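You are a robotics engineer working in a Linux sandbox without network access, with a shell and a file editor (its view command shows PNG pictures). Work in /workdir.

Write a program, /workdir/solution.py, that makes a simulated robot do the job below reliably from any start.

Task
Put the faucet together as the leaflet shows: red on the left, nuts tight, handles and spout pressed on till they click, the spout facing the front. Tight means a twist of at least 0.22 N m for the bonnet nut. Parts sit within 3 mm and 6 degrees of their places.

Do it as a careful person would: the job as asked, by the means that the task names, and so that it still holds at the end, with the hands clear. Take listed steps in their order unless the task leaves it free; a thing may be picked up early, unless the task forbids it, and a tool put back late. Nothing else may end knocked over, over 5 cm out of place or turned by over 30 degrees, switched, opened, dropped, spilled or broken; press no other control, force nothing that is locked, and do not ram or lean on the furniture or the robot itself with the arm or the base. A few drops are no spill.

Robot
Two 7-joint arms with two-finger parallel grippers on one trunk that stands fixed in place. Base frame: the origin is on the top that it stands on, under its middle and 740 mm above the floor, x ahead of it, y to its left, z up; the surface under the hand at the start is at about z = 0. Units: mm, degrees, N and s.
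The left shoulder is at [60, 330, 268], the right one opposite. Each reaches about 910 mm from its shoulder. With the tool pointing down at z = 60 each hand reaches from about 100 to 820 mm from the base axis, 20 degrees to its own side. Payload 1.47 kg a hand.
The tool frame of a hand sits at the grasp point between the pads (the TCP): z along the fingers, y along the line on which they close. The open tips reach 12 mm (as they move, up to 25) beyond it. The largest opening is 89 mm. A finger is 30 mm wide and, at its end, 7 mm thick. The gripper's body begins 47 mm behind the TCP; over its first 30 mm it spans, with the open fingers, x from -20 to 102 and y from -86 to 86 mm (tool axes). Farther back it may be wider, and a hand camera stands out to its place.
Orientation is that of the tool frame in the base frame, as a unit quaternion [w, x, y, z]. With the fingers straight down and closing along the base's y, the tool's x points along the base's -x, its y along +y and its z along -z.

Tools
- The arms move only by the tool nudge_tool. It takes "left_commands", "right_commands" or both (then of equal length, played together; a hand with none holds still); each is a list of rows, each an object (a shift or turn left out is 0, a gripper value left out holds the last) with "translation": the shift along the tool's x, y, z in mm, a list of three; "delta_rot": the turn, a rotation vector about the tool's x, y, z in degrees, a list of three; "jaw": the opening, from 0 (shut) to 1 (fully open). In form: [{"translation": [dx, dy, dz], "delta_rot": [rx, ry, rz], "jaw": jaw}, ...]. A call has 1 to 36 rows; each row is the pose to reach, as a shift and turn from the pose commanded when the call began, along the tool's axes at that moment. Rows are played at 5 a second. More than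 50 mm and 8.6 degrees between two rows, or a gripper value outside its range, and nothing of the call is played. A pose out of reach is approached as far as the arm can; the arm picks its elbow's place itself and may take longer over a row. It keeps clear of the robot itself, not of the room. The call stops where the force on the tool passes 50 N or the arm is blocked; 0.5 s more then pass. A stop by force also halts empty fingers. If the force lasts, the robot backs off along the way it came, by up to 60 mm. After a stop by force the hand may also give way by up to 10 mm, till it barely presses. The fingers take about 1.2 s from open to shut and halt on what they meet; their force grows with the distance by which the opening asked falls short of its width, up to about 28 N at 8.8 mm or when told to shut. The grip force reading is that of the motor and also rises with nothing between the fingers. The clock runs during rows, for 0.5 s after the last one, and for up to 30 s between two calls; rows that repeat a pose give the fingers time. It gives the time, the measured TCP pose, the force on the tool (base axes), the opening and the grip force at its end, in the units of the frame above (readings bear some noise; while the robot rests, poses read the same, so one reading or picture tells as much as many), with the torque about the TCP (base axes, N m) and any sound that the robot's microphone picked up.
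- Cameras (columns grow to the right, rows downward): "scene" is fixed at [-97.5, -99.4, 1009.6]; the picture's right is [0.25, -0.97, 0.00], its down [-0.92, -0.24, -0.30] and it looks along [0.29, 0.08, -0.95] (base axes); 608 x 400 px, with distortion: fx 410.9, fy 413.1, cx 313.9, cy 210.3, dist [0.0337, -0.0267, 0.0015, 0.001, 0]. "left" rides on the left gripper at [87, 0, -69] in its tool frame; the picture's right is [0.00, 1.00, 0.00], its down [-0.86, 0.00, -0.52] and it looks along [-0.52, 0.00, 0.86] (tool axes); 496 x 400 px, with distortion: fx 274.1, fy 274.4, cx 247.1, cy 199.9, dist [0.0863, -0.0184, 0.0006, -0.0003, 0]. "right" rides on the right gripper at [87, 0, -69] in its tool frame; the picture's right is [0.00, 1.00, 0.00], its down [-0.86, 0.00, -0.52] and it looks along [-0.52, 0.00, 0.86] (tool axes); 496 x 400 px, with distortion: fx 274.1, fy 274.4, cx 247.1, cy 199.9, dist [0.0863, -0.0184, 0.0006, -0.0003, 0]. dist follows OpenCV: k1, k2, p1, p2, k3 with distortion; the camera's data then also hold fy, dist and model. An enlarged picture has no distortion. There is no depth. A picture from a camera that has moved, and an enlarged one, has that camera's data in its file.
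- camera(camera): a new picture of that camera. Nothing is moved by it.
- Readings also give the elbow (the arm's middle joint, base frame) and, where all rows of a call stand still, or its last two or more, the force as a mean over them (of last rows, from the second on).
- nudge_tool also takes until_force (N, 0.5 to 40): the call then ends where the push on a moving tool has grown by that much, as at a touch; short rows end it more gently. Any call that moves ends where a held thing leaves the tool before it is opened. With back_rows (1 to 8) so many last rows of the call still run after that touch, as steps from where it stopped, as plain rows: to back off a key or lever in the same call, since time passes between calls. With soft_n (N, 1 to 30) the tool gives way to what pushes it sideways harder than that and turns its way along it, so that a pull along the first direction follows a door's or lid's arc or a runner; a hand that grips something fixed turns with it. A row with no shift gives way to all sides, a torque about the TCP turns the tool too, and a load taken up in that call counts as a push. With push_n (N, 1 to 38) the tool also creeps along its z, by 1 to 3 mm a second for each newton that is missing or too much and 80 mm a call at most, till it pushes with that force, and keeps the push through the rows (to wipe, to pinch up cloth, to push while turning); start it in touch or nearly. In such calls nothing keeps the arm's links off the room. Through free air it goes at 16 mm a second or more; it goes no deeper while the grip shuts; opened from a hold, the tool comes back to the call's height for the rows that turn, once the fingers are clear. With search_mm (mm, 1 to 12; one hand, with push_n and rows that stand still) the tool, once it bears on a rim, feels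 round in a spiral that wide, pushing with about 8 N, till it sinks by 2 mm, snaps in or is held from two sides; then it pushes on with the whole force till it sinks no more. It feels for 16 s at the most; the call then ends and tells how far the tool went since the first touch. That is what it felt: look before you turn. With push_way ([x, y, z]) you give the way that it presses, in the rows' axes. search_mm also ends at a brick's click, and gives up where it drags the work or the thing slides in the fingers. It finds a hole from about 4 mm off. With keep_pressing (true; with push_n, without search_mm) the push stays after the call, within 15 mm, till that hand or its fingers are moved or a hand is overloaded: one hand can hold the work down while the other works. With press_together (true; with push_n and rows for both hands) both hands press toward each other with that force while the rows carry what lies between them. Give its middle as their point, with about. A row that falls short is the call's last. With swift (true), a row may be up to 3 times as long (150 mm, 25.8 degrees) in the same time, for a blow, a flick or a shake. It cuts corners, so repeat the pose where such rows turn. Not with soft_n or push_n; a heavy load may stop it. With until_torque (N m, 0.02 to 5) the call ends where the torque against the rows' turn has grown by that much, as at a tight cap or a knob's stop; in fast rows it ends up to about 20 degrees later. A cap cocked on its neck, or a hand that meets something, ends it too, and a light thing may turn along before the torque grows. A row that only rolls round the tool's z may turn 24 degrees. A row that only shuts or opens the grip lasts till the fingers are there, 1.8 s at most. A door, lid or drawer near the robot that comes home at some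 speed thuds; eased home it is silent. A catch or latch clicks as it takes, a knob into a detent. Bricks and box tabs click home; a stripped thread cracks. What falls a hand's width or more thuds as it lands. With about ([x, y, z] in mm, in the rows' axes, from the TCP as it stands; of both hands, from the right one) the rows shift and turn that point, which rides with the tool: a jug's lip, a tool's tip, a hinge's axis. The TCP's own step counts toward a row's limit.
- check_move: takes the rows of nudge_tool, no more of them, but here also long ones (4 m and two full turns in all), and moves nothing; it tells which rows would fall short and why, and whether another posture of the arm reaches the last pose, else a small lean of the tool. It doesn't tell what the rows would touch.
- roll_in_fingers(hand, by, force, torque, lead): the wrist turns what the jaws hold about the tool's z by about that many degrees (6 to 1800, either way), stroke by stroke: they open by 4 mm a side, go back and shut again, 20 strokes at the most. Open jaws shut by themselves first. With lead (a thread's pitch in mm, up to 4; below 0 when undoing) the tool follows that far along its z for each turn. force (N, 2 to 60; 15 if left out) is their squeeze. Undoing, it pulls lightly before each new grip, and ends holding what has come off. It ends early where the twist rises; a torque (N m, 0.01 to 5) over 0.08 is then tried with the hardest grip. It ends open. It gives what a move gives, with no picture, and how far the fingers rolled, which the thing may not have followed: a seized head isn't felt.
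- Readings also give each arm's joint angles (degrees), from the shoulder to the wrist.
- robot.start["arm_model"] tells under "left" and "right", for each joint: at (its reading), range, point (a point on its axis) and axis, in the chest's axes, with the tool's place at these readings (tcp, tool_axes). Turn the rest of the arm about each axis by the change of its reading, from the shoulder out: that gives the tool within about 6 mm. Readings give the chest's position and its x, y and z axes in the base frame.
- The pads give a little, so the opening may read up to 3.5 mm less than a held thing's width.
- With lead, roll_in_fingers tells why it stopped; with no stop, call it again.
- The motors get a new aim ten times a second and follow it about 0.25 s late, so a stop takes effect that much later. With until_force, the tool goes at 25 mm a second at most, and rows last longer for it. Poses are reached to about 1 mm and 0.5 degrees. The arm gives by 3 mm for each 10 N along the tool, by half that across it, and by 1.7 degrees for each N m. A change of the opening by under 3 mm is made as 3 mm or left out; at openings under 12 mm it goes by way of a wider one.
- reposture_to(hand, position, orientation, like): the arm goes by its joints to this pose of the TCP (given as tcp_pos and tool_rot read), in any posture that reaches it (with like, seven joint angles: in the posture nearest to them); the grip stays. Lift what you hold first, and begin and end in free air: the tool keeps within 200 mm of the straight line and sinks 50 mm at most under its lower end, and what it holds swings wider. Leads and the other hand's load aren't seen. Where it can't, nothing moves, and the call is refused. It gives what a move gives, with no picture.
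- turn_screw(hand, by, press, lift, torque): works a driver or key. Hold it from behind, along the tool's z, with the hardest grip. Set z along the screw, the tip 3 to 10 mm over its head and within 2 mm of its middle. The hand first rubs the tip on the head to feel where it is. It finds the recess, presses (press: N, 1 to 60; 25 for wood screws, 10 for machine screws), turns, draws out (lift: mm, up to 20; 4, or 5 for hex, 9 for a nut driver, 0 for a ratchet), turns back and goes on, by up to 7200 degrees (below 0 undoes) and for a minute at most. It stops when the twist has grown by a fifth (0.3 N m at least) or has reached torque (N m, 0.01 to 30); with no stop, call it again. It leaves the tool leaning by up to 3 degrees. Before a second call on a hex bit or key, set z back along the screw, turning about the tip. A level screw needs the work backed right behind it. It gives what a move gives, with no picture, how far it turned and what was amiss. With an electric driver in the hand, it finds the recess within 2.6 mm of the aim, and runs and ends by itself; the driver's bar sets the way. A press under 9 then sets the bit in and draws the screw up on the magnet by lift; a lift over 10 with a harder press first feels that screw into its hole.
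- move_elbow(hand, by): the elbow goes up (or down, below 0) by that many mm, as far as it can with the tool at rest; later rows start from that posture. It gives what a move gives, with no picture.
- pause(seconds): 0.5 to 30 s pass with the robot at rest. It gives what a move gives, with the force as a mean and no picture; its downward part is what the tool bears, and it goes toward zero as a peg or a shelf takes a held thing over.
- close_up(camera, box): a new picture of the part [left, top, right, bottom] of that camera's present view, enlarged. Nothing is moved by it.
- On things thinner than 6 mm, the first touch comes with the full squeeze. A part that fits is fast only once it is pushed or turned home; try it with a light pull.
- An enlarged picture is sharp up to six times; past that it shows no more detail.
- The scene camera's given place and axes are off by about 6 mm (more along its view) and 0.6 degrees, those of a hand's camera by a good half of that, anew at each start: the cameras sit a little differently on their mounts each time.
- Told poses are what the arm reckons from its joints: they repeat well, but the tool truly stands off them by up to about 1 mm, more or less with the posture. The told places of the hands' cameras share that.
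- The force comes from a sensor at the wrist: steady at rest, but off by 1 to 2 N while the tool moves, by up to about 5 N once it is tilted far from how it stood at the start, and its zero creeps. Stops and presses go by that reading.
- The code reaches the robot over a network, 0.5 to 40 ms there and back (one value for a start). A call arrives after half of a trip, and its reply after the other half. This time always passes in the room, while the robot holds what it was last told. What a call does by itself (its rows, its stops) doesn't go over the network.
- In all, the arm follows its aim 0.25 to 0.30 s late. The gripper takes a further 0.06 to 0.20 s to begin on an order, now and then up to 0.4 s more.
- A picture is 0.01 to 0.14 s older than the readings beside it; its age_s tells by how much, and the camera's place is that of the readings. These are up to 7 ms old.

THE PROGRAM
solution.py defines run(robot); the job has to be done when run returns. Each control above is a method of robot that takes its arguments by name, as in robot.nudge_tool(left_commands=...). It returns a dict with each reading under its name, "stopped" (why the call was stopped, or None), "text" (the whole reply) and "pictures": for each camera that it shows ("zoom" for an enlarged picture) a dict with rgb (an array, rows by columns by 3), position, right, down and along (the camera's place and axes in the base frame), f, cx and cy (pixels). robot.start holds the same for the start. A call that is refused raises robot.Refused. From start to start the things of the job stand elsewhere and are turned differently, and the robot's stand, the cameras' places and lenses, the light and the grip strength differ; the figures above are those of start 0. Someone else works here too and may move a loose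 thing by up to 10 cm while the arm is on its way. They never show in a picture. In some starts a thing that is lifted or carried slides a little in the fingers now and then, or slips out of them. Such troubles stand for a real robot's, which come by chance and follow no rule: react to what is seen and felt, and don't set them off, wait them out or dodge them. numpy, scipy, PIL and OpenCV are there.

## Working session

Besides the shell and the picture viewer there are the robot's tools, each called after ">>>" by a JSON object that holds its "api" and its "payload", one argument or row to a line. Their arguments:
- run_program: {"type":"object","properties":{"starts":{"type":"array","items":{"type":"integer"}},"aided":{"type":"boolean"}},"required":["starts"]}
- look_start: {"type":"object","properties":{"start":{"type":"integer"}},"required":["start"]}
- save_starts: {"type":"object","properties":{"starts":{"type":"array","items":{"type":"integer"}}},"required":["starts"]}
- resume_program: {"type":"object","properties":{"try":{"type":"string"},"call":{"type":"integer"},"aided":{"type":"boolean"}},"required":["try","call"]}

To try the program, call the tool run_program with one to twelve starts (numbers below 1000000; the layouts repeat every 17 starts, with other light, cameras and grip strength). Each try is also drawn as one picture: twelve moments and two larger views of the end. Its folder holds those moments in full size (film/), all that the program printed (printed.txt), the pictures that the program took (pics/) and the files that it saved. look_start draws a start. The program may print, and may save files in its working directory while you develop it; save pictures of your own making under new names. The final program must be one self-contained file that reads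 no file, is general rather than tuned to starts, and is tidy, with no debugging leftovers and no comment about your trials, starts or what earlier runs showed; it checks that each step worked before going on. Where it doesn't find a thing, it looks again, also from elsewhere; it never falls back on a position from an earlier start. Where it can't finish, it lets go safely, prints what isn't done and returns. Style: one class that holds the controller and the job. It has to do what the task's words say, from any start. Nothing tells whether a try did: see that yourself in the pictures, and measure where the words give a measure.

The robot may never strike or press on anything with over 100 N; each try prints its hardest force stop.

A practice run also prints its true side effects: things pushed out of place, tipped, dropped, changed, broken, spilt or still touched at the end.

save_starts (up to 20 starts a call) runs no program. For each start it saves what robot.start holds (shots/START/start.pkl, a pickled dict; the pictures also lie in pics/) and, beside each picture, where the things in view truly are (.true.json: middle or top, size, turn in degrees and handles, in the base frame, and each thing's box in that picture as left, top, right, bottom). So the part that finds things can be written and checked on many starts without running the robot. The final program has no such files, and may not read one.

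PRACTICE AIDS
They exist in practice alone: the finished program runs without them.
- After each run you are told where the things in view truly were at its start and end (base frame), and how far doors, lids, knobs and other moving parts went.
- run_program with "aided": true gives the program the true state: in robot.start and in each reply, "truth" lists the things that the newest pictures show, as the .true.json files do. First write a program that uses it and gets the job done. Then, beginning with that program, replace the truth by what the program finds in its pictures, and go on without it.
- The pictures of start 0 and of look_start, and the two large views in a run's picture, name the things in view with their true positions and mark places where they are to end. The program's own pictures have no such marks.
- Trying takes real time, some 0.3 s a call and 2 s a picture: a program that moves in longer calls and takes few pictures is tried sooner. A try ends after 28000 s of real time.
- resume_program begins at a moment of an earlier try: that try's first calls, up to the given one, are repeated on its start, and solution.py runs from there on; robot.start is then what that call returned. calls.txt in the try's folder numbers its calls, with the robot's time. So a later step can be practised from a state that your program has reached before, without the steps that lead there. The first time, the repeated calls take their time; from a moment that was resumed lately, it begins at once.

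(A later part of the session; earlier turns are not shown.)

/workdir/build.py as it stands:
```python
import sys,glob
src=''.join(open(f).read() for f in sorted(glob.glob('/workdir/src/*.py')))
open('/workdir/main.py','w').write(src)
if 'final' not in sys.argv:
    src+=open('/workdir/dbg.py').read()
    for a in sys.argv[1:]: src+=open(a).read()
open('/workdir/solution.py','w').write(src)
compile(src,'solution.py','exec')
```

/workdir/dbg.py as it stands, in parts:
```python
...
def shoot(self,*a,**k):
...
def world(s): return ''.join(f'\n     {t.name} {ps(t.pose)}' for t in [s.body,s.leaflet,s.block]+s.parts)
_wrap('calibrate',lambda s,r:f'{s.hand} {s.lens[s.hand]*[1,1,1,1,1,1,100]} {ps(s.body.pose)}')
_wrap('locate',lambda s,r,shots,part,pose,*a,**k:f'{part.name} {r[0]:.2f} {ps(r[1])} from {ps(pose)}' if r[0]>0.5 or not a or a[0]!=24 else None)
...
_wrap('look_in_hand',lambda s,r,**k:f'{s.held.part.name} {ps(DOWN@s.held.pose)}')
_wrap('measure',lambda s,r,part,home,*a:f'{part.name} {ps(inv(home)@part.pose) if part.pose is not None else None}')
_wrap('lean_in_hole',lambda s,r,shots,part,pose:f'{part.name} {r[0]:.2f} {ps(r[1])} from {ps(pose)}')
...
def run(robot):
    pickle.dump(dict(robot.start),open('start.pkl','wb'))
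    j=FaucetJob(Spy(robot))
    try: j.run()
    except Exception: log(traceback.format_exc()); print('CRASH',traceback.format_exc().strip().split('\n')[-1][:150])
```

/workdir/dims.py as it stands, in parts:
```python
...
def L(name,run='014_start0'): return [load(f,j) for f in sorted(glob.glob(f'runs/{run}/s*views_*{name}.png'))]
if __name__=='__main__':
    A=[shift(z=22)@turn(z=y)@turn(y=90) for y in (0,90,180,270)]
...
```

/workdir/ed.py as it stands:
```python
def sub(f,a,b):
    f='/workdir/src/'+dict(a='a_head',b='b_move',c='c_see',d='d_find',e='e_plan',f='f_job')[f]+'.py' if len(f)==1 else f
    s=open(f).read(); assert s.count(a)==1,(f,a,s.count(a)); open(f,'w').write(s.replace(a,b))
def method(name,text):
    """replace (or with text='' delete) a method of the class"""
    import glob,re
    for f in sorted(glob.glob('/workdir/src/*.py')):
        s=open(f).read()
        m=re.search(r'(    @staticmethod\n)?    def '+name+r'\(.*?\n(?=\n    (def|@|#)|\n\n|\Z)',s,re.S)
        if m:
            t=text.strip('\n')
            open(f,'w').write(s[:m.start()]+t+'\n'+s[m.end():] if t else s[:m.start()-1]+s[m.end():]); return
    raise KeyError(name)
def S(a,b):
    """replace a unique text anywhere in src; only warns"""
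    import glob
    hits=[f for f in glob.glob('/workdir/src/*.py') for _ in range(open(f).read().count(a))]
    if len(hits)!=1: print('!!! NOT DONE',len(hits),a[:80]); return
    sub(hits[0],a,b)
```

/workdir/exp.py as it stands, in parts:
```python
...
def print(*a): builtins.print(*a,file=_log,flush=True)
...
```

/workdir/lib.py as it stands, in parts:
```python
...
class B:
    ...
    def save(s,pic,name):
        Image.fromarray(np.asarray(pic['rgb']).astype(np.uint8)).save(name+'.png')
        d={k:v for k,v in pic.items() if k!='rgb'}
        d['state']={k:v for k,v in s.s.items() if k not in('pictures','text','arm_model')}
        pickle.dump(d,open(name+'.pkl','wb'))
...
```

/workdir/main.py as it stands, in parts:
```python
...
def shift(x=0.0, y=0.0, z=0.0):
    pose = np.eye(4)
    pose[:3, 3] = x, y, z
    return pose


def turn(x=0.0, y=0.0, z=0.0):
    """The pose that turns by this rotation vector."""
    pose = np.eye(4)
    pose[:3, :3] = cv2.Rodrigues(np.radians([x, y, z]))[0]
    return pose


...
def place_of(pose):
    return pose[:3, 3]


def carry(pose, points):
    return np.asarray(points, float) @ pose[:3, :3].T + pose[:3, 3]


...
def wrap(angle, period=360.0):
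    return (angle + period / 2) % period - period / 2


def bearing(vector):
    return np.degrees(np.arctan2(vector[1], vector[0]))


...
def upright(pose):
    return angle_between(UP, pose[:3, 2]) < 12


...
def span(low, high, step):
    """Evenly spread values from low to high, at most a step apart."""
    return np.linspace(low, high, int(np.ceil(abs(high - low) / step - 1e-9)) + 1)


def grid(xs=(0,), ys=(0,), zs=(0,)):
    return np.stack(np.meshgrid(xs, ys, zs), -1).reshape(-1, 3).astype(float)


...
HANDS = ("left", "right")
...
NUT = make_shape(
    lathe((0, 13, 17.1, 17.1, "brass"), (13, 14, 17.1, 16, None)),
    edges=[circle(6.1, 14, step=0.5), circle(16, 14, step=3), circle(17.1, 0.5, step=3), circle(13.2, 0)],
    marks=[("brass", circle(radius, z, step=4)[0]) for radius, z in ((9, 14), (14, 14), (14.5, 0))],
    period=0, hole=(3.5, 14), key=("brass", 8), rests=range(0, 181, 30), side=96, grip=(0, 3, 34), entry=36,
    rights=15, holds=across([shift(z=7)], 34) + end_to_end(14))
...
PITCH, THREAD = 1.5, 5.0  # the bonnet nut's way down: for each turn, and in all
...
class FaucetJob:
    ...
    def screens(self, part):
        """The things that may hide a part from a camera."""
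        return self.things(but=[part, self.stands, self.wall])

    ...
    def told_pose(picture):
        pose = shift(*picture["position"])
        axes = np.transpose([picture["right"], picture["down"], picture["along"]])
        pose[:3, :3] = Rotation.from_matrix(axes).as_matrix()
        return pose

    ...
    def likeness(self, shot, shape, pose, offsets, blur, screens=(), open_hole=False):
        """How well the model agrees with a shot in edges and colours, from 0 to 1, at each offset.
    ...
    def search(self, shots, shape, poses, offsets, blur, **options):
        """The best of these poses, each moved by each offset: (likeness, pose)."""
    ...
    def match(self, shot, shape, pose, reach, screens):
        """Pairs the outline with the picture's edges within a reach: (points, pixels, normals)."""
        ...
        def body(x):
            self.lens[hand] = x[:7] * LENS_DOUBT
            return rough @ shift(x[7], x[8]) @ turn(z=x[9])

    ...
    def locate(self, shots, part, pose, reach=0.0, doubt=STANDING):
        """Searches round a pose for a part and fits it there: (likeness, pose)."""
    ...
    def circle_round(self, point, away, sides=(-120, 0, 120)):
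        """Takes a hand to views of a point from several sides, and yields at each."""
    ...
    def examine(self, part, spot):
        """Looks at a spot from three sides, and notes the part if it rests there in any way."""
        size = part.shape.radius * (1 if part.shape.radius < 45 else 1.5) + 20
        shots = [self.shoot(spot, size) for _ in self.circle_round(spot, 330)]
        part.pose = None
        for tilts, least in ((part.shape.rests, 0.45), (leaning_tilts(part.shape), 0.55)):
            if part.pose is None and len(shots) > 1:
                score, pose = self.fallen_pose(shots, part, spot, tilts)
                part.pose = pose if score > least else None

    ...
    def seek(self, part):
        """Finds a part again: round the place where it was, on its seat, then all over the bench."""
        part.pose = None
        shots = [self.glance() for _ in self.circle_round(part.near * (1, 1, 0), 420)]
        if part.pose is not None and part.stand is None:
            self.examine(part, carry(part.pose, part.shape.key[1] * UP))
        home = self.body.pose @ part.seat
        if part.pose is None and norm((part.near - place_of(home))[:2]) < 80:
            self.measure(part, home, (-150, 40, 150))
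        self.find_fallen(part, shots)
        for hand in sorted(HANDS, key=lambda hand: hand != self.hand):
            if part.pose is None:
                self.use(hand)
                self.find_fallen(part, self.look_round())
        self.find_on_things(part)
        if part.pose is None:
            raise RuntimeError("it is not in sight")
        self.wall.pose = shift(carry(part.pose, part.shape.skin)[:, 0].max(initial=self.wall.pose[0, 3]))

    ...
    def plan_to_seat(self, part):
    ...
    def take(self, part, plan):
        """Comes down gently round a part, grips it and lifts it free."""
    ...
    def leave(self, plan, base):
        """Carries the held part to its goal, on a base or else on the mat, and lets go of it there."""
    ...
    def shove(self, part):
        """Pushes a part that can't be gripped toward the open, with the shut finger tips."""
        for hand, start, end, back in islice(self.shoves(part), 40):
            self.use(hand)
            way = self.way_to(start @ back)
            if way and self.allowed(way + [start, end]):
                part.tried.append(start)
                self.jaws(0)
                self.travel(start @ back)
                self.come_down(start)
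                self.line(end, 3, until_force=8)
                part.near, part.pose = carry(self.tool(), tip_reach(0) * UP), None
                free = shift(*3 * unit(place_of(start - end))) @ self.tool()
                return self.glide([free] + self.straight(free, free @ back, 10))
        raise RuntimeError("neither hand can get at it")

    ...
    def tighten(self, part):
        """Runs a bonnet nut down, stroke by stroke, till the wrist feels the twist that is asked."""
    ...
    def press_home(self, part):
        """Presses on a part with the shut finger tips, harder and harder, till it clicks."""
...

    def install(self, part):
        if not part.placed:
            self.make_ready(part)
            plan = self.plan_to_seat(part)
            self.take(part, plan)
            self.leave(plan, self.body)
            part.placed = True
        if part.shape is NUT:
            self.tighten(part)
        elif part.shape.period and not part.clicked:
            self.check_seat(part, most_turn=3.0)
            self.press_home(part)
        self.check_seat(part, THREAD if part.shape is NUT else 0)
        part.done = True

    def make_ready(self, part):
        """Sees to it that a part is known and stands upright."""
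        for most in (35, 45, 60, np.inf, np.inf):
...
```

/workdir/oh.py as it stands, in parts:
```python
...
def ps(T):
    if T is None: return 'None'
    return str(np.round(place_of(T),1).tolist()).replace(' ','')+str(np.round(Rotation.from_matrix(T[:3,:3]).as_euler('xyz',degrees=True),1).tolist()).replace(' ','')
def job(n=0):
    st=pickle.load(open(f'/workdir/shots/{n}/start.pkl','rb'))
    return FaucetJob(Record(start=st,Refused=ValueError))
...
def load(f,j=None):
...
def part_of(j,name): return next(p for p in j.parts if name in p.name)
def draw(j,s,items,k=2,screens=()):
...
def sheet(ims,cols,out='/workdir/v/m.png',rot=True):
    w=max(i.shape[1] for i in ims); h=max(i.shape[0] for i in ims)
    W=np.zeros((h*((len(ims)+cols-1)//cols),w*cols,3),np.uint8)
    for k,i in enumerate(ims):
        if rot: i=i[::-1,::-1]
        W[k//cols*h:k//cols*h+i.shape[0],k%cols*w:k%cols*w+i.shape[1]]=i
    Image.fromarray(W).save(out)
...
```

>>> {"api": "run_program", "payload": {
  "starts": [102,103,104,105,106,107,108,109,110,111,113,115]
}}

```text
start 102: the program ran to its end; ended at 1293 s after 774 calls; force stops 0; side effects: none; picture: runs/039_start102/film.png
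truly, at the start (base frame, mm): hot cartridge middle [284.0, -5.0, 28.0], turned 160.0 degrees; trim bell middle [217.0, 51.0, 18.0], turned -128.0 degrees; cold cartridge middle [161.0, 274.0, 28.0], turned 174.0 degrees; trim bell middle [240.0, -87.0, 18.0], turned -48.0 degrees; spout collar middle [430.0, -221.0, 12.0], turned -44.0 degrees; lift rod middle [327.0, 302.0, 66.0], turned -72.0 degrees; bonnet nut middle [257.0, -159.0, 7.0], turned -119.0 degrees; hot handle middle [369.0, -370.0, 16.0], turned -88.0 degrees; bonnet nut middle [137.0, -233.0, 7.0], turned -98.0 degrees; cold handle middle [344.0, -281.0, 16.0], turned -123.0 degrees; faucet spout middle [382.0, 207.0, 84.0], turned -72.0 degrees; leaflet middle [602.0, -75.0, 133.0], turned -87.0 degrees; drilled block middle [375.0, 246.0, 14.0], turned -72.0 degrees
truly, at the end (base frame, mm): trim bell middle [370.0, -102.0, 62.0], turned -128.0 degrees; trim bell middle [370.0, 1.0, 62.0], turned -47.0 degrees; spout collar middle [363.0, -51.0, 56.0], turned 16.0 degrees; lift rod middle [393.0, -52.0, 104.0], turned -84.0 degrees; hot handle middle [370.0, 1.0, 101.0], turned 0.0 degrees; cold handle middle [370.0, -101.0, 101.0], turned -91.0 degrees; faucet spout middle [324.0, -49.0, 125.0], turned -91.0 degrees
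The faucet is put together.

start 103: the program ran to its end; ended at 1196 s after 750 calls; force stops 0; side effects: none; picture: runs/039_start103/film.png
truly, at the start (base frame, mm): trim bell middle [508.0, -142.0, 18.0], turned 11.0 degrees; cold cartridge middle [278.0, 162.0, 28.0], turned -174.0 degrees; trim bell middle [238.0, -99.0, 18.0], turned -57.0 degrees; spout collar middle [391.0, -484.0, 12.0], turned -23.0 degrees; lift rod middle [398.0, 244.0, 66.0], turned -79.0 degrees; bonnet nut middle [223.0, -342.0, 7.0], turned -115.0 degrees; hot handle middle [362.0, -407.0, 16.0], turned -89.0 degrees; bonnet nut middle [220.0, -435.0, 7.0], turned 49.0 degrees; cold handle middle [508.0, -365.0, 16.0], turned -85.0 degrees; faucet spout middle [440.0, 142.0, 84.0], turned -79.0 degrees; leaflet middle [671.0, -138.0, 133.0], turned -90.0 degrees; drilled block middle [438.0, 182.0, 14.0], turned -79.0 degrees
truly, at the end (base frame, mm): trim bell middle [370.0, -201.0, 62.0], turned 41.0 degrees; trim bell middle [371.0, -99.0, 62.0], turned -57.0 degrees; spout collar middle [363.0, -150.0, 56.0], turned 92.0 degrees; lift rod middle [393.0, -150.0, 104.0], turned -79.0 degrees; hot handle middle [370.0, -99.0, 101.0], turned -90.0 degrees; cold handle middle [370.0, -201.0, 101.0], turned 0.0 degrees; faucet spout middle [324.0, -149.0, 125.0], turned -91.0 degrees
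The faucet is put together.

start 104: the program ran to its end; ended at 1553 s after 879 calls; force stops 0; side effects: none; picture: runs/039_start104/film.png
truly, at the start (base frame, mm): hot cartridge middle [190.0, 76.0, 28.0], turned -168.0 degrees; trim bell middle [295.0, -607.0, 18.0], turned 12.0 degrees; cold cartridge middle [289.0, -29.0, 28.0], turned -43.0 degrees; trim bell middle [280.0, -178.0, 18.0], turned 10.0 degrees; spout collar middle [176.0, -264.0, 12.0], turned -78.0 degrees; lift rod middle [373.0, 189.0, 66.0], turned -86.0 degrees; bonnet nut middle [199.0, -388.0, 7.0], turned 56.0 degrees; hot handle middle [404.0, -534.0, 16.0], turned -63.0 degrees; bonnet nut middle [264.0, -453.0, 7.0], turned -106.0 degrees; cold handle middle [498.0, -336.0, 16.0], turned -58.0 degrees; faucet spout middle [403.0, 83.0, 84.0], turned -86.0 degrees; drilled block middle [406.0, 123.0, 14.0], turned -86.0 degrees; leaflet middle [660.0, -306.0, 133.0], turned -92.0 degrees
truly, at the end (base frame, mm): hot cartridge middle [370.0, -149.0, 73.0], turned 148.0 degrees; trim bell middle [370.0, -251.0, 62.0], turned 117.0 degrees; cold cartridge middle [370.0, -251.0, 73.0], turned -104.0 degrees; trim bell middle [370.0, -150.0, 62.0], turned -35.0 degrees; spout collar middle [363.0, -200.0, 56.0], turned -44.0 degrees; lift rod middle [393.0, -200.0, 104.0], turned -139.0 degrees; hot handle middle [370.0, -149.0, 101.0], turned 0.0 degrees; cold handle middle [370.0, -251.0, 101.0], turned 90.0 degrees; faucet spout middle [324.0, -200.0, 125.0], turned -90.0 degrees
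hot bonnet nut: a move ended early: stopped in row 9 (right hand): the held thing left the tool; the commanded pose is now the measured one
cold handle: a move ended early: stopped in row 7 (right hand): the held thing left the tool; the commanded pose is now the measured one
cold handle: a move ended early: stopped in row 5 (right hand): the held thing left the tool; the commanded pose is now the measured one
The faucet is put together.

start 105: the program ran to its end; ended at 1171 s after 692 calls; force stops 0; side effects: none; picture: runs/039_start105/film.png
truly, at the start (base frame, mm): hot cartridge middle [314.0, 172.0, 28.0], turned -32.0 degrees; trim bell middle [481.0, -49.0, 18.0], turned 177.0 degrees; cold cartridge middle [462.0, 152.0, 28.0], turned 138.0 degrees; trim bell middle [249.0, -337.0, 18.0], turned -105.0 degrees; spout collar middle [280.0, 20.0, 12.0], turned 173.0 degrees; lift rod middle [253.0, 392.0, 66.0], turned -88.0 degrees; bonnet nut middle [262.0, -77.0, 7.0], turned -103.0 degrees; hot handle middle [395.0, -263.0, 16.0], turned -79.0 degrees; bonnet nut middle [173.0, -210.0, 7.0], turned -139.0 degrees; cold handle middle [424.0, -140.0, 16.0], turned -101.0 degrees; faucet spout middle [278.0, 285.0, 84.0], turned -88.0 degrees; drilled block middle [282.0, 325.0, 14.0], turned -88.0 degrees; leaflet middle [642.0, -74.0, 133.0], turned -88.0 degrees
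truly, at the end (base frame, mm): hot cartridge middle [370.0, 101.0, 73.0], turned 89.0 degrees; trim bell middle [370.0, 101.0, 62.0], turned 162.0 degrees; cold cartridge middle [370.0, -1.0, 73.0], turned 138.0 degrees; spout collar middle [363.0, 49.0, 56.0], turned 86.0 degrees; lift rod middle [391.0, 52.0, 104.0], turned -122.0 degrees; hot handle middle [370.0, 101.0, 101.0], turned 0.0 degrees; cold handle middle [370.0, -1.0, 101.0], turned 0.0 degrees; faucet spout middle [324.0, 49.0, 125.0], turned -89.0 degrees
The faucet is put together.

start 106: the program ran to its end; ended at 887 s after 480 calls; force stops 0; side effects: none; picture: runs/039_start106/film.png
truly, at the start (base frame, mm): hot cartridge middle [417.0, 52.0, 28.0], turned -73.0 degrees; trim bell middle [180.0, 9.0, 18.0], turned -58.0 degrees; cold cartridge middle [256.0, -39.0, 28.0], turned 172.0 degrees; trim bell middle [448.0, -14.0, 18.0], turned 110.0 degrees; spout collar middle [118.0, -133.0, 12.0], turned 102.0 degrees; lift rod middle [380.0, 382.0, 66.0], turned -122.0 degrees; bonnet nut middle [265.0, -195.0, 7.0], turned -68.0 degrees; hot handle middle [435.0, -302.0, 16.0], turned 90.0 degrees; bonnet nut middle [317.0, -275.0, 7.0], turned -77.0 degrees; cold handle middle [343.0, -199.0, 16.0], turned -59.0 degrees; faucet spout middle [342.0, 279.0, 84.0], turned -122.0 degrees; leaflet middle [611.0, 75.0, 133.0], turned -87.0 degrees; drilled block middle [368.0, 310.0, 14.0], turned -122.0 degrees
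truly, at the end (base frame, mm): hot cartridge middle [320.0, 51.0, 73.0], turned -89.0 degrees; trim bell middle [321.0, -51.0, 62.0], turned -45.0 degrees; cold cartridge middle [320.0, -51.0, 73.0], turned -144.0 degrees; trim bell middle [320.0, 51.0, 62.0], turned 95.0 degrees; spout collar middle [314.0, 0.0, 56.0], turned 94.0 degrees; lift rod middle [380.0, 382.0, 66.0], turned -122.0 degrees; bonnet nut middle [320.0, -51.0, 68.0], turned -53.0 degrees; hot handle middle [435.0, -302.0, 16.0], turned 90.0 degrees; cold handle middle [343.0, -199.0, 16.0], turned -59.0 degrees; faucet spout middle [342.0, 279.0, 84.0], turned -122.0 degrees
hot cartridge: a move ended early: stopped in row 4 (right hand): the held thing left the tool; the commanded pose is now the measured one
spout collar: it doesn't sit at its place
spout collar: neither hand can get at it
spout collar: neither hand can get at it
spout collar: neither hand can get at it
spout collar: neither hand can get at it
spout collar: neither hand can get at it
spout collar: neither hand can get at it
spout collar: neither hand can get at it
Not fitted: spout collar, hot handle, cold handle, spout, lift rod

start 107: the program ran to its end; ended at 1257 s after 715 calls; force stops 0; side effects: none; picture: runs/039_start107/film.png
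truly, at the start (base frame, mm): hot cartridge middle [224.0, 58.0, 28.0], turned 104.0 degrees; trim bell middle [425.0, -8.0, 18.0], turned -170.0 degrees; cold cartridge middle [419.0, 278.0, 28.0], turned 7.0 degrees; trim bell middle [26.0, -190.0, 18.0], turned 107.0 degrees; spout collar middle [509.0, -361.0, 12.0], turned -164.0 degrees; lift rod middle [194.0, 376.0, 66.0], turned -66.0 degrees; bonnet nut middle [342.0, -234.0, 7.0], turned -89.0 degrees; hot handle middle [384.0, -332.0, 16.0], turned -150.0 degrees; bonnet nut middle [122.0, -188.0, 7.0], turned 133.0 degrees; cold handle middle [478.0, -203.0, 16.0], turned -90.0 degrees; faucet spout middle [258.0, 287.0, 84.0], turned -66.0 degrees; leaflet middle [592.0, 89.0, 133.0], turned -86.0 degrees; drilled block middle [247.0, 326.0, 14.0], turned -66.0 degrees
truly, at the end (base frame, mm): trim bell middle [320.0, 51.0, 62.0], turned -161.0 degrees; cold cartridge middle [320.0, -51.0, 73.0], turned -48.0 degrees; trim bell middle [320.0, -51.0, 62.0], turned -74.0 degrees; spout collar middle [314.0, 0.0, 56.0], turned -90.0 degrees; lift rod middle [342.0, -2.0, 104.0], turned -97.0 degrees; hot handle middle [320.0, 51.0, 101.0], turned -91.0 degrees; cold handle middle [320.0, -51.0, 101.0], turned 0.0 degrees; faucet spout middle [274.0, -1.0, 125.0], turned -89.0 degrees
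hot trim bell: a move ended early: stopped in row 6 (left hand): the held thing left the tool; the commanded pose is now the measured one
The faucet is put together.

start 108: the program ran to its end; ended at 1263 s after 738 calls; force stops 0; side effects: none; picture: runs/039_start108/film.png
truly, at the start (base frame, mm): trim bell middle [430.0, -328.0, 18.0], turned 150.0 degrees; cold cartridge middle [358.0, 212.0, 28.0], turned -103.0 degrees; trim bell middle [128.0, -218.0, 18.0], turned -81.0 degrees; spout collar middle [316.0, -339.0, 12.0], turned -112.0 degrees; bonnet nut middle [175.0, -34.0, 7.0], turned 96.0 degrees; hot handle middle [333.0, -253.0, 16.0], turned -91.0 degrees; bonnet nut middle [218.0, -105.0, 7.0], turned -91.0 degrees; cold handle middle [456.0, -124.0, 16.0], turned -109.0 degrees; faucet spout middle [247.0, 246.0, 84.0], turned -74.0 degrees; leaflet middle [659.0, 23.0, 133.0], turned -91.0 degrees; drilled block middle [241.0, 286.0, 14.0], turned -74.0 degrees
truly, at the end (base frame, mm): trim bell middle [370.0, 101.0, 62.0], turned -160.0 degrees; cold cartridge middle [370.0, -1.0, 73.0], turned -133.0 degrees; trim bell middle [370.0, -1.0, 62.0], turned -155.0 degrees; spout collar middle [363.0, 51.0, 56.0], turned -32.0 degrees; lift rod middle [392.0, 48.0, 104.0], turned -90.0 degrees; hot handle middle [370.0, 101.0, 101.0], turned 0.0 degrees; cold handle middle [370.0, -1.0, 101.0], turned -89.0 degrees; faucet spout middle [324.0, 50.0, 125.0], turned -89.0 degrees
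hot trim bell: it is no longer where it was
The faucet is put together.

start 109: the program ran to its end; ended at 1371 s after 800 calls; force stops 0; side effects: none; picture: runs/039_start109/film.png
truly, at the start (base frame, mm): hot cartridge middle [465.0, -241.0, 28.0], turned -5.0 degrees; trim bell middle [361.0, -614.0, 18.0], turned 125.0 degrees; cold cartridge middle [209.0, -79.0, 28.0], turned -103.0 degrees; trim bell middle [286.0, -708.0, 18.0], turned -22.0 degrees; spout collar middle [230.0, -305.0, 12.0], turned 83.0 degrees; lift rod middle [358.0, 137.0, 66.0], turned -105.0 degrees; bonnet nut middle [191.0, -405.0, 7.0], turned -78.0 degrees; hot handle middle [490.0, -541.0, 16.0], turned 14.0 degrees; bonnet nut middle [251.0, -460.0, 7.0], turned -103.0 degrees; cold handle middle [478.0, -352.0, 16.0], turned -80.0 degrees; faucet spout middle [396.0, -120.0, 13.0], turned -175.0 degrees; drilled block middle [367.0, 64.0, 14.0], turned -105.0 degrees
truly, at the end (base frame, mm): hot cartridge middle [370.0, -199.0, 73.0], turned 10.0 degrees; trim bell middle [370.0, -199.0, 62.0], turned -131.0 degrees; cold cartridge middle [370.0, -301.0, 73.0], turned -164.0 degrees; trim bell middle [370.0, -300.0, 62.0], turned 99.0 degrees; spout collar middle [362.0, -251.0, 56.0], turned 142.0 degrees; lift rod middle [395.0, -252.0, 104.0], turned -140.0 degrees; hot handle middle [370.0, -199.0, 101.0], turned 1.0 degrees; cold handle middle [370.0, -301.0, 101.0], turned -90.0 degrees; faucet spout middle [324.0, -250.0, 125.0], turned -90.0 degrees
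hot bonnet nut: it is no longer where it was
The faucet is put together.

start 110: the program ran to its end; ended at 1275 s after 970 calls; force stops 0; side effects: none; picture: runs/039_start110/film.png
truly, at the start (base frame, mm): hot cartridge middle [366.0, 144.0, 28.0], turned 145.0 degrees; trim bell middle [295.0, 14.0, 18.0], turned 59.0 degrees; cold cartridge middle [196.0, -19.0, 28.0], turned -109.0 degrees; trim bell middle [445.0, -487.0, 18.0], turned 32.0 degrees; spout collar middle [273.0, -94.0, 12.0], turned -175.0 degrees; lift rod middle [205.0, 239.0, 66.0], turned -86.0 degrees; bonnet nut middle [195.0, -112.0, 7.0], turned -97.0 degrees; hot handle middle [399.0, -392.0, 16.0], turned -70.0 degrees; bonnet nut middle [374.0, -234.0, 7.0], turned -80.0 degrees; cold handle middle [539.0, -252.0, 16.0], turned -98.0 degrees; faucet spout middle [235.0, 133.0, 84.0], turned -86.0 degrees; leaflet middle [568.0, 58.0, 133.0], turned -88.0 degrees; drilled block middle [237.0, 173.0, 14.0], turned -86.0 degrees
truly, at the end (base frame, mm): hot cartridge middle [370.0, 1.0, 73.0], turned 129.0 degrees; trim bell middle [371.0, 0.0, 62.0], turned 179.0 degrees; trim bell middle [370.0, -102.0, 62.0], turned 106.0 degrees; spout collar middle [362.0, -49.0, 56.0], turned -148.0 degrees; lift rod middle [390.0, -51.0, 104.0], turned -59.0 degrees; hot handle middle [370.0, 1.0, 101.0], turned 0.0 degrees; bonnet nut middle [370.0, 1.0, 68.0], turned -49.0 degrees; cold handle middle [370.0, -101.0, 101.0], turned -90.0 degrees; faucet spout middle [324.0, -50.0, 125.0], turned -89.0 degrees
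The faucet is put together.

start 111: the program ran to its end; ended at 1642 s after 983 calls; force stops 0; side effects: none; picture: runs/039_start111/film.png
truly, at the start (base frame, mm): hot cartridge middle [442.0, -30.0, 12.0], turned -36.0 degrees; trim bell middle [260.0, -515.0, 18.0], turned -112.0 degrees; cold cartridge middle [286.0, -157.0, 28.0], turned -171.0 degrees; spout collar middle [557.0, -331.0, 12.0], turned 22.0 degrees; bonnet nut middle [222.0, -317.0, 7.0], turned -48.0 degrees; hot handle middle [436.0, -501.0, 16.0], turned -157.0 degrees; bonnet nut middle [295.0, -382.0, 7.0], turned -17.0 degrees; cold handle middle [405.0, -348.0, 16.0], turned -81.0 degrees; faucet spout middle [415.0, -29.0, 20.0], turned 47.0 degrees; leaflet middle [633.0, -46.0, 133.0], turned -90.0 degrees; drilled block middle [391.0, 182.0, 14.0], turned -62.0 degrees
truly, at the end (base frame, mm): hot cartridge middle [370.0, -99.0, 73.0], turned -12.0 degrees; trim bell middle [370.0, -201.0, 62.0], turned -8.0 degrees; trim bell middle [370.0, -99.0, 62.0], turned 76.0 degrees; spout collar middle [364.0, -149.0, 56.0], turned 87.0 degrees; lift rod middle [394.0, -150.0, 104.0], turned -63.0 degrees; hot handle middle [370.0, -99.0, 101.0], turned -90.0 degrees; cold handle middle [370.0, -201.0, 101.0], turned -90.0 degrees; faucet spout middle [324.0, -150.0, 125.0], turned -89.0 degrees
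hot trim bell: a move ended early: stopped in row 10 (left hand): the held thing left the tool; the commanded pose is now the measured one
hot trim bell: a move ended early: stopped in row 12 (left hand): the held thing left the tool; the commanded pose is now the measured one
The faucet is put together.

start 113: the program ran to its end; ended at 1558 s after 887 calls; force stops 0; side effects: none; picture: runs/039_start113/film.png
truly, at the start (base frame, mm): hot cartridge middle [473.0, 349.0, 28.0], turned -152.0 degrees; trim bell middle [581.0, -219.0, 18.0], turned -176.0 degrees; cold cartridge middle [274.0, 97.0, 28.0], turned 44.0 degrees; trim bell middle [347.0, -323.0, 18.0], turned -4.0 degrees; spout collar middle [181.0, -304.0, 12.0], turned 5.0 degrees; lift rod middle [323.0, 413.0, 66.0], turned -90.0 degrees; bonnet nut middle [259.0, -120.0, 7.0], turned -92.0 degrees; hot handle middle [448.0, -251.0, 16.0], turned -93.0 degrees; bonnet nut middle [235.0, -226.0, 7.0], turned -128.0 degrees; cold handle middle [396.0, -147.0, 16.0], turned -81.0 degrees; faucet spout middle [407.0, 148.0, 41.0], turned -163.0 degrees; leaflet middle [614.0, 62.0, 133.0], turned -83.0 degrees; drilled block middle [355.0, 341.0, 14.0], turned -90.0 degrees
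truly, at the end (base frame, mm): hot cartridge middle [370.0, 101.0, 73.0], turned 96.0 degrees; trim bell middle [370.0, -1.0, 62.0], turned -56.0 degrees; trim bell middle [369.0, 101.0, 62.0], turned 56.0 degrees; spout collar middle [364.0, 50.0, 56.0], turned 89.0 degrees; lift rod middle [390.0, 49.0, 104.0], turned -119.0 degrees; hot handle middle [370.0, 101.0, 101.0], turned -1.0 degrees; cold handle middle [370.0, -1.0, 101.0], turned 0.0 degrees; faucet spout middle [324.0, 50.0, 125.0], turned -90.0 degrees
hot cartridge: it stood where neither hand could take it
The faucet is put together.

start 115: the program ran to its end; ended at 1690 s after 1000 calls; force stops 0; side effects: none; picture: runs/039_start115/film.png
truly, at the start (base frame, mm): hot cartridge middle [184.0, 246.0, 28.0], turned 72.0 degrees; trim bell middle [86.0, -198.0, 18.0], turned -160.0 degrees; cold cartridge middle [69.0, 218.0, 28.0], turned -155.0 degrees; trim bell middle [141.0, 49.0, 18.0], turned -43.0 degrees; spout collar middle [180.0, 151.0, 12.0], turned 137.0 degrees; lift rod middle [260.0, 482.0, 66.0], turned -74.0 degrees; bonnet nut middle [292.0, -67.0, 7.0], turned -94.0 degrees; hot handle middle [383.0, -236.0, 16.0], turned -74.0 degrees; bonnet nut middle [272.0, -137.0, 7.0], turned -150.0 degrees; cold handle middle [363.0, -145.0, 16.0], turned -47.0 degrees; faucet spout middle [373.0, 373.0, 28.0], turned -13.0 degrees; leaflet middle [595.0, 170.0, 133.0], turned -93.0 degrees; drilled block middle [305.0, 424.0, 14.0], turned -74.0 degrees
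truly, at the end (base frame, mm): trim bell middle [320.0, 49.0, 62.0], turned 125.0 degrees; trim bell middle [320.0, 151.0, 62.0], turned -62.0 degrees; spout collar middle [313.0, 101.0, 56.0], turned 146.0 degrees; lift rod middle [343.0, 102.0, 104.0], turned -121.0 degrees; hot handle middle [320.0, 151.0, 101.0], turned -1.0 degrees; cold handle middle [320.0, 49.0, 101.0], turned 0.0 degrees; faucet spout middle [274.0, 100.0, 125.0], turned -90.0 degrees
hot trim bell: it is no longer where it was
The faucet is put together.
```

```bash
cd /workdir; ls runs/039_start106/pics | grep png | tail -5; python3 - <<'E'
import glob,numpy as np
from PIL import Image
fs=sorted(glob.glob('/workdir/runs/039_start106/pics/*.png'))[-4:]
Image.fromarray(np.hstack([np.array(Image.open(f).convert('RGB').resize((496,400)))[::-1,::-1] for f in fs])).save('/workdir/v/m.png')
E
python3 build.py
```

```text
496_zoom.png
500_zoom.png
501_zoom.png
509_zoom.png
512_zoom.png
```

View /workdir/v/m.png

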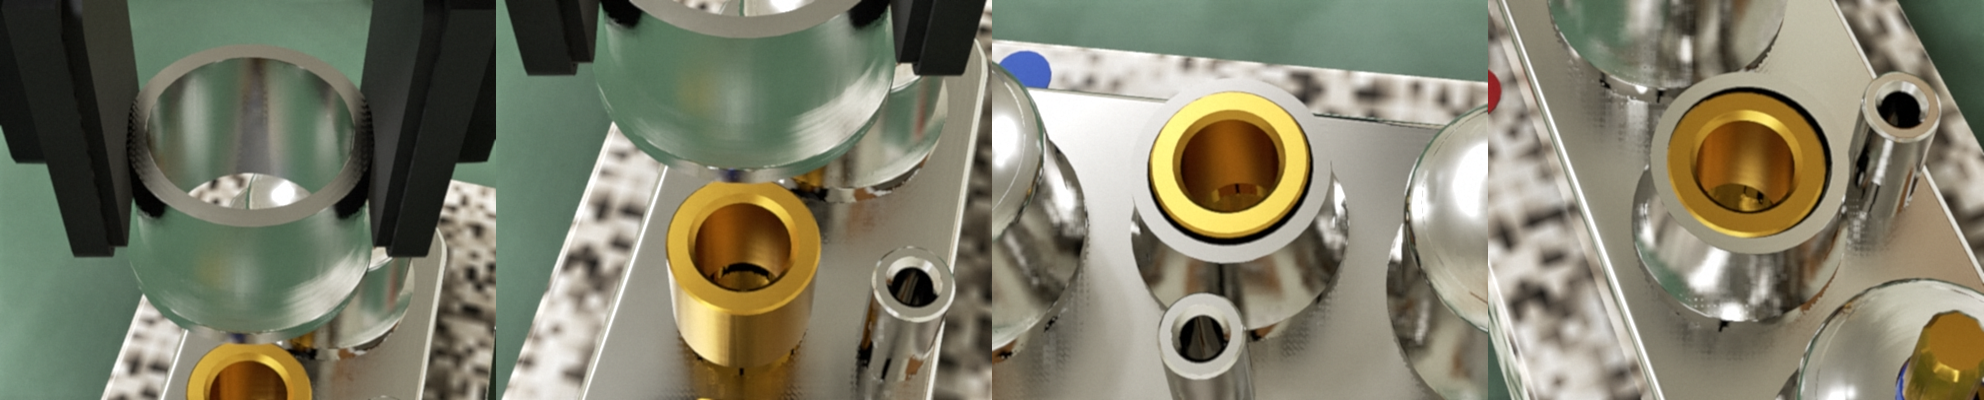

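>>> {"api": "run_program", "payload": {
  "starts": [106],
  "aided": true
}}

```text
start 106: the program ran to its end; ended at 1334 s after 753 calls; force stops 0; side effects: none; picture: runs/040_start106/film.png
truly, at the start (base frame, mm): hot cartridge middle [417.0, 52.0, 28.0], turned -73.0 degrees; trim bell middle [180.0, 9.0, 18.0], turned -58.0 degrees; cold cartridge middle [256.0, -39.0, 28.0], turned 172.0 degrees; trim bell middle [448.0, -14.0, 18.0], turned 110.0 degrees; spout collar middle [118.0, -133.0, 12.0], turned 102.0 degrees; lift rod middle [380.0, 382.0, 66.0], turned -122.0 degrees; bonnet nut middle [265.0, -195.0, 7.0], turned -68.0 degrees; hot handle middle [435.0, -302.0, 16.0], turned 90.0 degrees; bonnet nut middle [317.0, -275.0, 7.0], turned -77.0 degrees; cold handle middle [343.0, -199.0, 16.0], turned -59.0 degrees; faucet spout middle [342.0, 279.0, 84.0], turned -122.0 degrees; leaflet middle [611.0, 75.0, 133.0], turned -87.0 degrees; drilled block middle [368.0, 310.0, 14.0], turned -122.0 degrees
truly, at the end (base frame, mm): hot cartridge middle [320.0, 51.0, 73.0], turned -58.0 degrees; trim bell middle [321.0, -51.0, 62.0], turned -43.0 degrees; cold cartridge middle [320.0, -51.0, 73.0], turned -144.0 degrees; trim bell middle [320.0, 51.0, 62.0], turned 95.0 degrees; spout collar middle [313.0, 0.0, 56.0], turned 102.0 degrees; lift rod middle [340.0, 1.0, 104.0], turned -149.0 degrees; hot handle middle [320.0, 51.0, 101.0], turned 0.0 degrees; cold handle middle [320.0, -51.0, 101.0], turned 0.0 degrees; faucet spout middle [274.0, -1.0, 125.0], turned -89.0 degrees
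hot handle: a move ended early: stopped in row 6 (right hand): the held thing left the tool; the commanded pose is now the measured one
The faucet is put together.
```

```bash
cd /workdir && cat runs/039_start106/pics/509_zoom.json; echo; grep -n "measure spout collar" -B8 runs/040_start106/log.txt | cut -c1-140; grep -h "^ measure" runs/03[045]_*/log.txt runs/040*/log.txt | python3 -c "
import sys,re,collections,numpy as np
d=collections.defaultdict(list)
for l in sys.stdin:
    m=re.match(r' measure (?:hot |cold )?([a-z ]+) \[(.*?)\]\[(.*?)\]',l)
    if m: d[m[1]].append(eval(m[2])+eval(m[3]))
    else: print(l.strip())
np.set_printoptions(precision=2,suppress=True,linewidth=200)
for k,v in d.items():
    v=np.array(v); print(k,len(v),'mean',v.mean(0)[[0,1,2,5]],'sd',v.std(0)[[0,1,2,5]],'worst',np.sort(np.linalg.norm(v[:,:3],axis=1))[-4:],np.sort(abs(v[:,5]))[-3:])
"
```

```text
{"position": [447.8, 41.6, 319.3], "right": [0.1484, -0.9856, 0.0805], "down": [-0.7552, -0.0604, 0.6528], "along": [-0.6386, -0.1576, -0.7532], "f": 1641.6, "cx": 251.4, "cy": 588.1, "age_s": 0.049}
463-   #420 786.2 l nudge1  [313.1,1.2,95.3][-0.1,-0.2,105.1] F[-0.1,0.2,0.1] o56.4 g0.1 j[32,2,20,139,-2,39,-21]  
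464-   #421 788.6 l nudge9  [313.2,1.1,145.3][-0.1,-0.2,105.1] F[-0.4,0.0,-0.1] o56.4 g0.1 j[32,-4,20,136,2,48,-24]  
465- leave ok (17.6s)
466-   #423 792.9 l nudge15  [352.0,24.1,267.6][5.0,-9.7,-172.2] F[-0.3,0.7,0.0] o88.4 g0.2 j[23,-9,17,120,14,72,43]  
467-   shot s093_measure_spout_collar
468-   #426 797.8 l nudge21  [280.3,-30.7,267.1][-4.9,-9.6,67.4] F[0.1,-0.1,-0.3] o88.4 g0.1 j[38,-9,24,120,-7,71,-48]  
469-   shot s094_measure_spout_collar
470- locate spout collar 0.64 [314.1,0.7,43.8][0.0,0.0,0.1] from [313.5,0.6,44.0][0.0,0.0,0.1] (0.1s)
471: measure spout collar [0.6,0.1,-0.2][0.0,0.0,0.0] (6.8s)
cartridge 62 mean [-0.15 -0.09 -0.06  0.  ] sd [0.25 0.32 0.31 0.  ] worst [0.86 0.87 0.99 1.02] [0. 0. 0.]
bonnet nut 62 mean [ 0.12 -0.02  0.22  0.  ] sd [0.2  0.22 0.3  0.  ] worst [0.77 0.85 0.87 0.94] [0. 0. 0.]
trim bell 59 mean [ 0.28 -0.16  0.31  0.  ] sd [0.58 0.43 0.3  0.  ] worst [1.32 1.45 1.49 1.56] [0. 0. 0.]
spout collar 29 mean [ 0.18  0.08 -0.14  0.  ] sd [0.47 0.44 0.38 0.  ] worst [0.98 1.15 1.19 1.82] [0. 0. 0.]
handle 112 mean [-0.09 -0.07 -0.23  0.05] sd [0.33 0.37 0.64 0.28] worst [1.3  1.32 1.42 1.54] [0.7 0.8 0.8]
spout 56 mean [-0.3  -0.12  0.    0.05] sd [0.3  0.38 0.11 0.95] worst [1.08 1.1  1.12 1.36] [1.6 1.8 4. ]
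lift rod 28 mean [ 0.02 -0.35 -0.04 -0.2 ] sd [0.74 0.45 0.18 2.2 ] worst [1.25 1.31 1.57 2.09] [4.4 4.4 4.8]
```

```bash
cd /workdir && cat > t19.py <<'E'
from oh import *
import json
def raw(f,like,j):
    d=json.load(open(f+'.json')); pose=j.told_pose(d)
    return Record(hand=like.hand,pose=pose,f=d['f'],centre=np.array([d['cx'],d['cy']]),rgb=np.array(Image.open(f+'.png').convert('RGB')),tool=pose@inv(like.pose)@like.tool,opening=88.,layers={})
if __name__=='__main__':
  j=job(0); s=load('runs/040_start106/s093',j)
  ims=[]
  for hand in HANDS:
    s.hand=hand; j.body.pose=s.seen_by[hand]
    S=[raw(f'runs/039_start106/pics/{k}_zoom',s,j) for k in (509,512)]
    part=part_of(j,'collar'); home=j.body.pose@part.seat; screens=j.screens(part)
    print(hand,np.mean([j.likeness(x,part.shape,home,grid(zs=span(-6,22,1)),0.6,screens) for x in S],0))
    pose = j.search(S, part.shape, [home], grid(zs=span(-6, 22, 1)), 0.6, screens=screens)[1]
    score, pose = j.locate(S, part, pose, doubt=np.array([1, 1, 3, 0, 0, 5]))
    print(score,ps(inv(home)@pose))
    ims+=[draw(j,x,[(part.shape,pose)],1,screens) for x in S]
  sheet(ims,4)
E
python3 t19.py
```

```text
left [0.37 0.42 0.51 0.55 0.55 0.53 0.47 0.46 0.48 0.49 0.45 0.4  0.34 0.33 0.3  0.3  0.29 0.25 0.22 0.17 0.16 0.15 0.13 0.11 0.1  0.08 0.07 0.06 0.04]
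0.5820026652397947 [-0.2,0.1,-2.7][0.0,0.0,0.0]
right [0.44 0.42 0.41 0.43 0.41 0.41 0.41 0.41 0.41 0.38 0.35 0.33 0.27 0.26 0.22 0.19 0.15 0.1  0.1  0.08 0.06 0.04 0.02 0.01 0.01 0.   0.01 0.   0.01]
0.4557850634924422 [-0.3,0.3,-5.8][0.0,0.0,-0.0]
```

View /workdir/v/m.png

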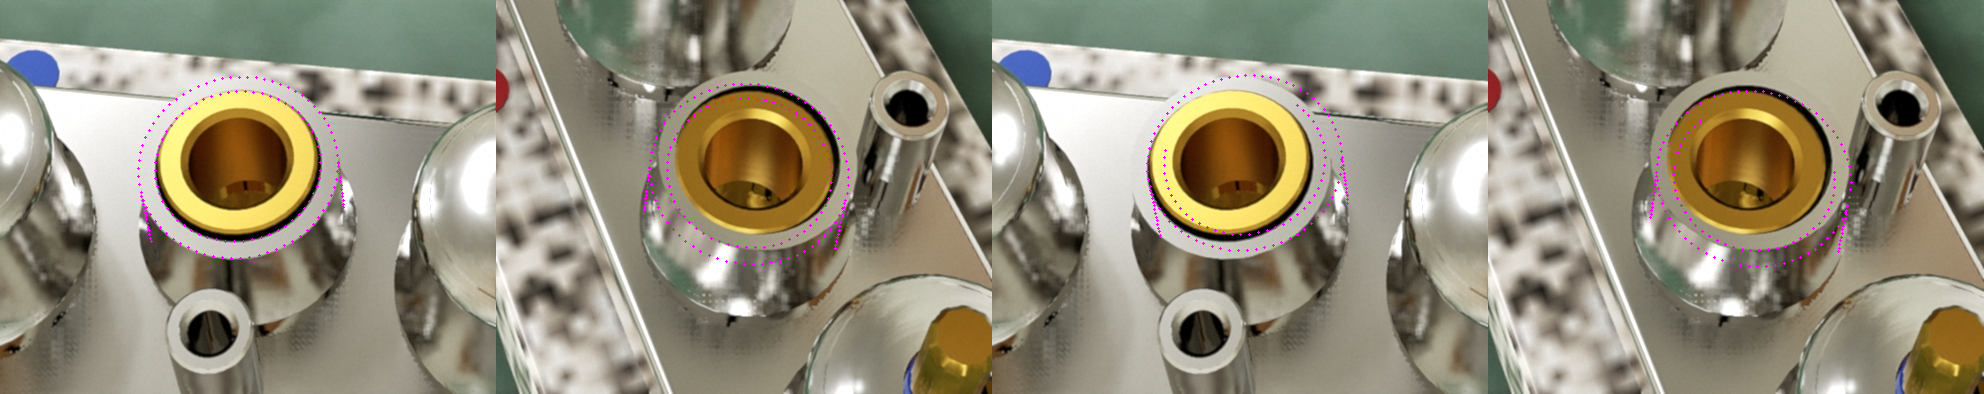

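```bash
cd /workdir && cat > e5.py <<'E'
from ed import *
method('measure','''
    def home(self, part):
        """Where a part belongs, on the faucet body as the working hand sees it."""
        return self.body.pose @ part.seat @ shift(z=-THREAD if part.turned else 0)

    def measure(self, part, sides=(-150, 40, 150)):
        """Looks at a part's seat from some sides and notes its pose if it is there."""
        middle, skin = (carry(self.home(part), points) for points in (part.shape.middle, part.shape.skin))
        shots = [self.shoot(skin, 8) for _ in self.circle_round(middle, 300, sides)]
        if not shots:
            raise RuntimeError("no camera gets a view of its seat")
        find = self.over_seat if part.stand is None else self.lean_in_hole
        score, pose = find(shots, part, self.home(part))
        part.pose = pose if score > 0.45 else None

    def over_seat(self, shots, part, home):
        """Fits a part that is on its seat or stuck over it: (likeness, pose)."""
        yaws = [home @ turn(z=yaw) for yaw in (range(-20, 21, 4) if part.shape.period else [0])]
        offsets = grid(span(-1.5, 1.5, 0.5), span(-1.5, 1.5, 0.5), span(-1, 22, 1))
        pose = self.search(shots, part.shape, yaws, offsets, 0.4, screens=self.screens(part))[1]
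        return self.locate(shots, part, pose, doubt=np.array([1, 1, 1, 0, 0, 5]))

    def sits(self, part, most_turn):
        """Whether a part was last seen at its place."""
        if part.pose is None or not upright(part.pose):
            return False
        off = inv(self.home(part)) @ part.pose
        return norm(place_of(off)) < 2.6 and abs(wrap(bearing(off[:3, 0]), part.shape.period or 1)) < most_turn
''')
method('check_seat','''
    def check_seat(self, part, most_turn):
        """Raises unless a first or a second look shows a part at its place. A loose one is then put on anew."""
        self.measure(part, (-110, 110))
        if not self.sits(part, most_turn):
            self.measure(part)
        sits = self.sits(part, most_turn)
        part.placed = sits or part.clicked or part.turned > 0
        if part.placed:
            part.pose = self.home(part)
        if not sits:
            raise RuntimeError("it doesn't sit at its place")
''')
method('install','''
    def install(self, part):
        if not part.placed:
            self.make_ready(part)
            if not self.sits(part, most_turn=3):
                plan = self.plan_to_seat(part)
                self.take(part, plan)
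                self.leave(plan, self.body)
            part.placed = True
        if part.shape is NUT:
            self.tighten(part)
        elif part.shape.period and not part.clicked:
            self.check_seat(part, most_turn=3)
            self.press_home(part)
        self.check_seat(part, most_turn=5)
        part.done = True
''')
S('''        home = self.body.pose @ part.seat
        if part.pose is None and norm((part.near - place_of(home))[:2]) < 80:
            self.measure(part, home, (-150, 40, 150))
''','''        if part.pose is None and norm((part.near - place_of(self.home(part)))[:2]) < 80:
            self.measure(part)
''')
S('''        raise RuntimeError("neither hand can get at it")''','''        part.pose = None
        raise RuntimeError("neither hand can get at it")''')
sub('dbg.py',"lambda s,r,part,home,*a:f'{part.name} {ps(inv(home)@part.pose)","lambda s,r,part,*a:f'{part.name} {ps(inv(s.home(part))@part.pose)")
E
python3 e5.py; cat > t20.py <<'E'
from t19 import *
from multiprocessing import Pool
from itertools import groupby
NEXT={'cartridge':'bonnet nut','bonnet nut':'trim bell','trim bell':'handle'}
def one(d):
    j=job(0); out=[]
    fs=sorted(glob.glob(d+'/s*.pkl')); fs=[f for f in fs if not f.endswith('start.pkl')]
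    for tag,g in groupby(fs,key=lambda f:f.split('/')[-1].split('_',1)[1][:-4]):
        g=list(g)
        if tag=='calibrate':
            last=load(fs[len(fs)//2],j)
            S=[load(f) for f in g[1:4]]; j.hand=S[0].hand; j.body.pose=last.seen_by[j.hand]; j.held=None
            for p in j.parts: p.pose=None
            for n in ('collar','hot cart'):
                p=part_of(j,n); sc,pose=j.over_seat(S,p,j.home(p)); out.append(('absent '+p.name,sc,*place_of(inv(j.home(p))@pose),g[0]))
        if not tag.startswith('measure'): continue
        name=tag[8:].replace('_',' ')
        S=[load(f,j) for f in g]; p=next(q for q in j.parts if q.name==name)
        there=p.pose is not None
        if p.stand is not None: continue
        for q in j.parts: q.turned=0
        p.turned=1 if p.shape is NUT and there else 0
        sc,pose=j.over_seat(S,p,j.home(p)); out.append((('there ' if there else 'sought ')+name,sc,*place_of(inv(j.home(p))@pose),g[0]))
        side,kind=name.split(' ',1)
        if kind in NEXT and there:
            p.pose=j.home(p); q=part_of(j,side+' '+NEXT[kind]); sc,pose=j.over_seat(S,q,j.home(q)); out.append(('absent '+q.name,sc,*place_of(inv(j.home(q))@pose),g[0]))
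    return out
if __name__=='__main__':
    j=job(0); s=load('runs/040_start106/s093',j)
    S=[raw(f'runs/039_start106/pics/{k}_zoom',s,j) for k in (509,512)]; p=part_of(j,'collar')
    sc,pose=j.over_seat(S,p,j.home(p)); print(sc,ps(inv(j.home(p))@pose))
    R=sum(Pool(4).map(one,sorted(glob.glob('runs/03[045]_*'))),[])
    pickle.dump(R,open('v/R.pkl','wb'))
    key=lambda r:r[0].replace('hot ','').replace('cold ','')
    for k,g in groupby(sorted(R,key=key),key=key):
        g=list(g); v=np.array([r[1:5] for r in g]); s=np.sort(v[:,0])
        print(f'{k:22}',len(v),'score',s[:3],s[-3:],'mean',v[:,1:].mean(0),'worst',np.sort(norm(v[:,1:],axis=1))[-3:])
E
nproc; time OMP_NUM_THREADS=1 python3 t20.py
```

```text
2
0.6270683495830569 [1.2,0.6,0.2][0.0,0.0,0.0]
absent bonnet nut      60 score [0.11 0.12 0.12] [0.2  0.2  0.21] mean [0.02 0.01 3.99] worst [6.88 6.88 9.87]
absent cartridge       60 score [0.09 0.1  0.1 ] [0.22 0.22 0.22] mean [ 0.26 -1.05 -1.37] worst [3.21 3.22 3.28]
absent handle          57 score [0.05 0.06 0.07] [0.12 0.12 0.12] mean [ 0.12 -0.02  1.16] worst [7.   8.13 8.24]
absent spout collar    60 score [0.18 0.18 0.18] [0.27 0.27 0.28] mean [-0.44  0.14 -1.79] worst [2.41 2.48 2.58]
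absent trim bell       60 score [0.19 0.2  0.2 ] [0.3  0.31 0.32] mean [ 0.16 -0.09  8.84] worst [16.25 16.89 22.6 ]
there bonnet nut       60 score [0.67 0.69 0.7 ] [0.78 0.79 0.8 ] mean [ 0.12 -0.02  0.22] worst [0.83 0.83 0.93]
there cartridge        60 score [0.72 0.75 0.75] [0.85 0.85 0.86] mean [-0.15 -0.09 -0.06] worst [0.87 0.92 1.02]
there handle           54 score [0.69 0.7  0.7 ] [0.78 0.78 0.78] mean [-0.09 -0.09 -0.43] worst [1.13 1.14 1.22]
there spout collar     28 score [0.54 0.54 0.55] [0.69 0.71 0.72] mean [ 0.14  0.06 -0.08] worst [1.05 1.15 1.22]
there trim bell        57 score [0.78 0.79 0.8 ] [0.85 0.86 0.86] mean [ 0.27 -0.17  0.31] worst [1.36 1.51 1.52]
real	2m31.572s
user	4m41.347s
sys	0m11.736s
```

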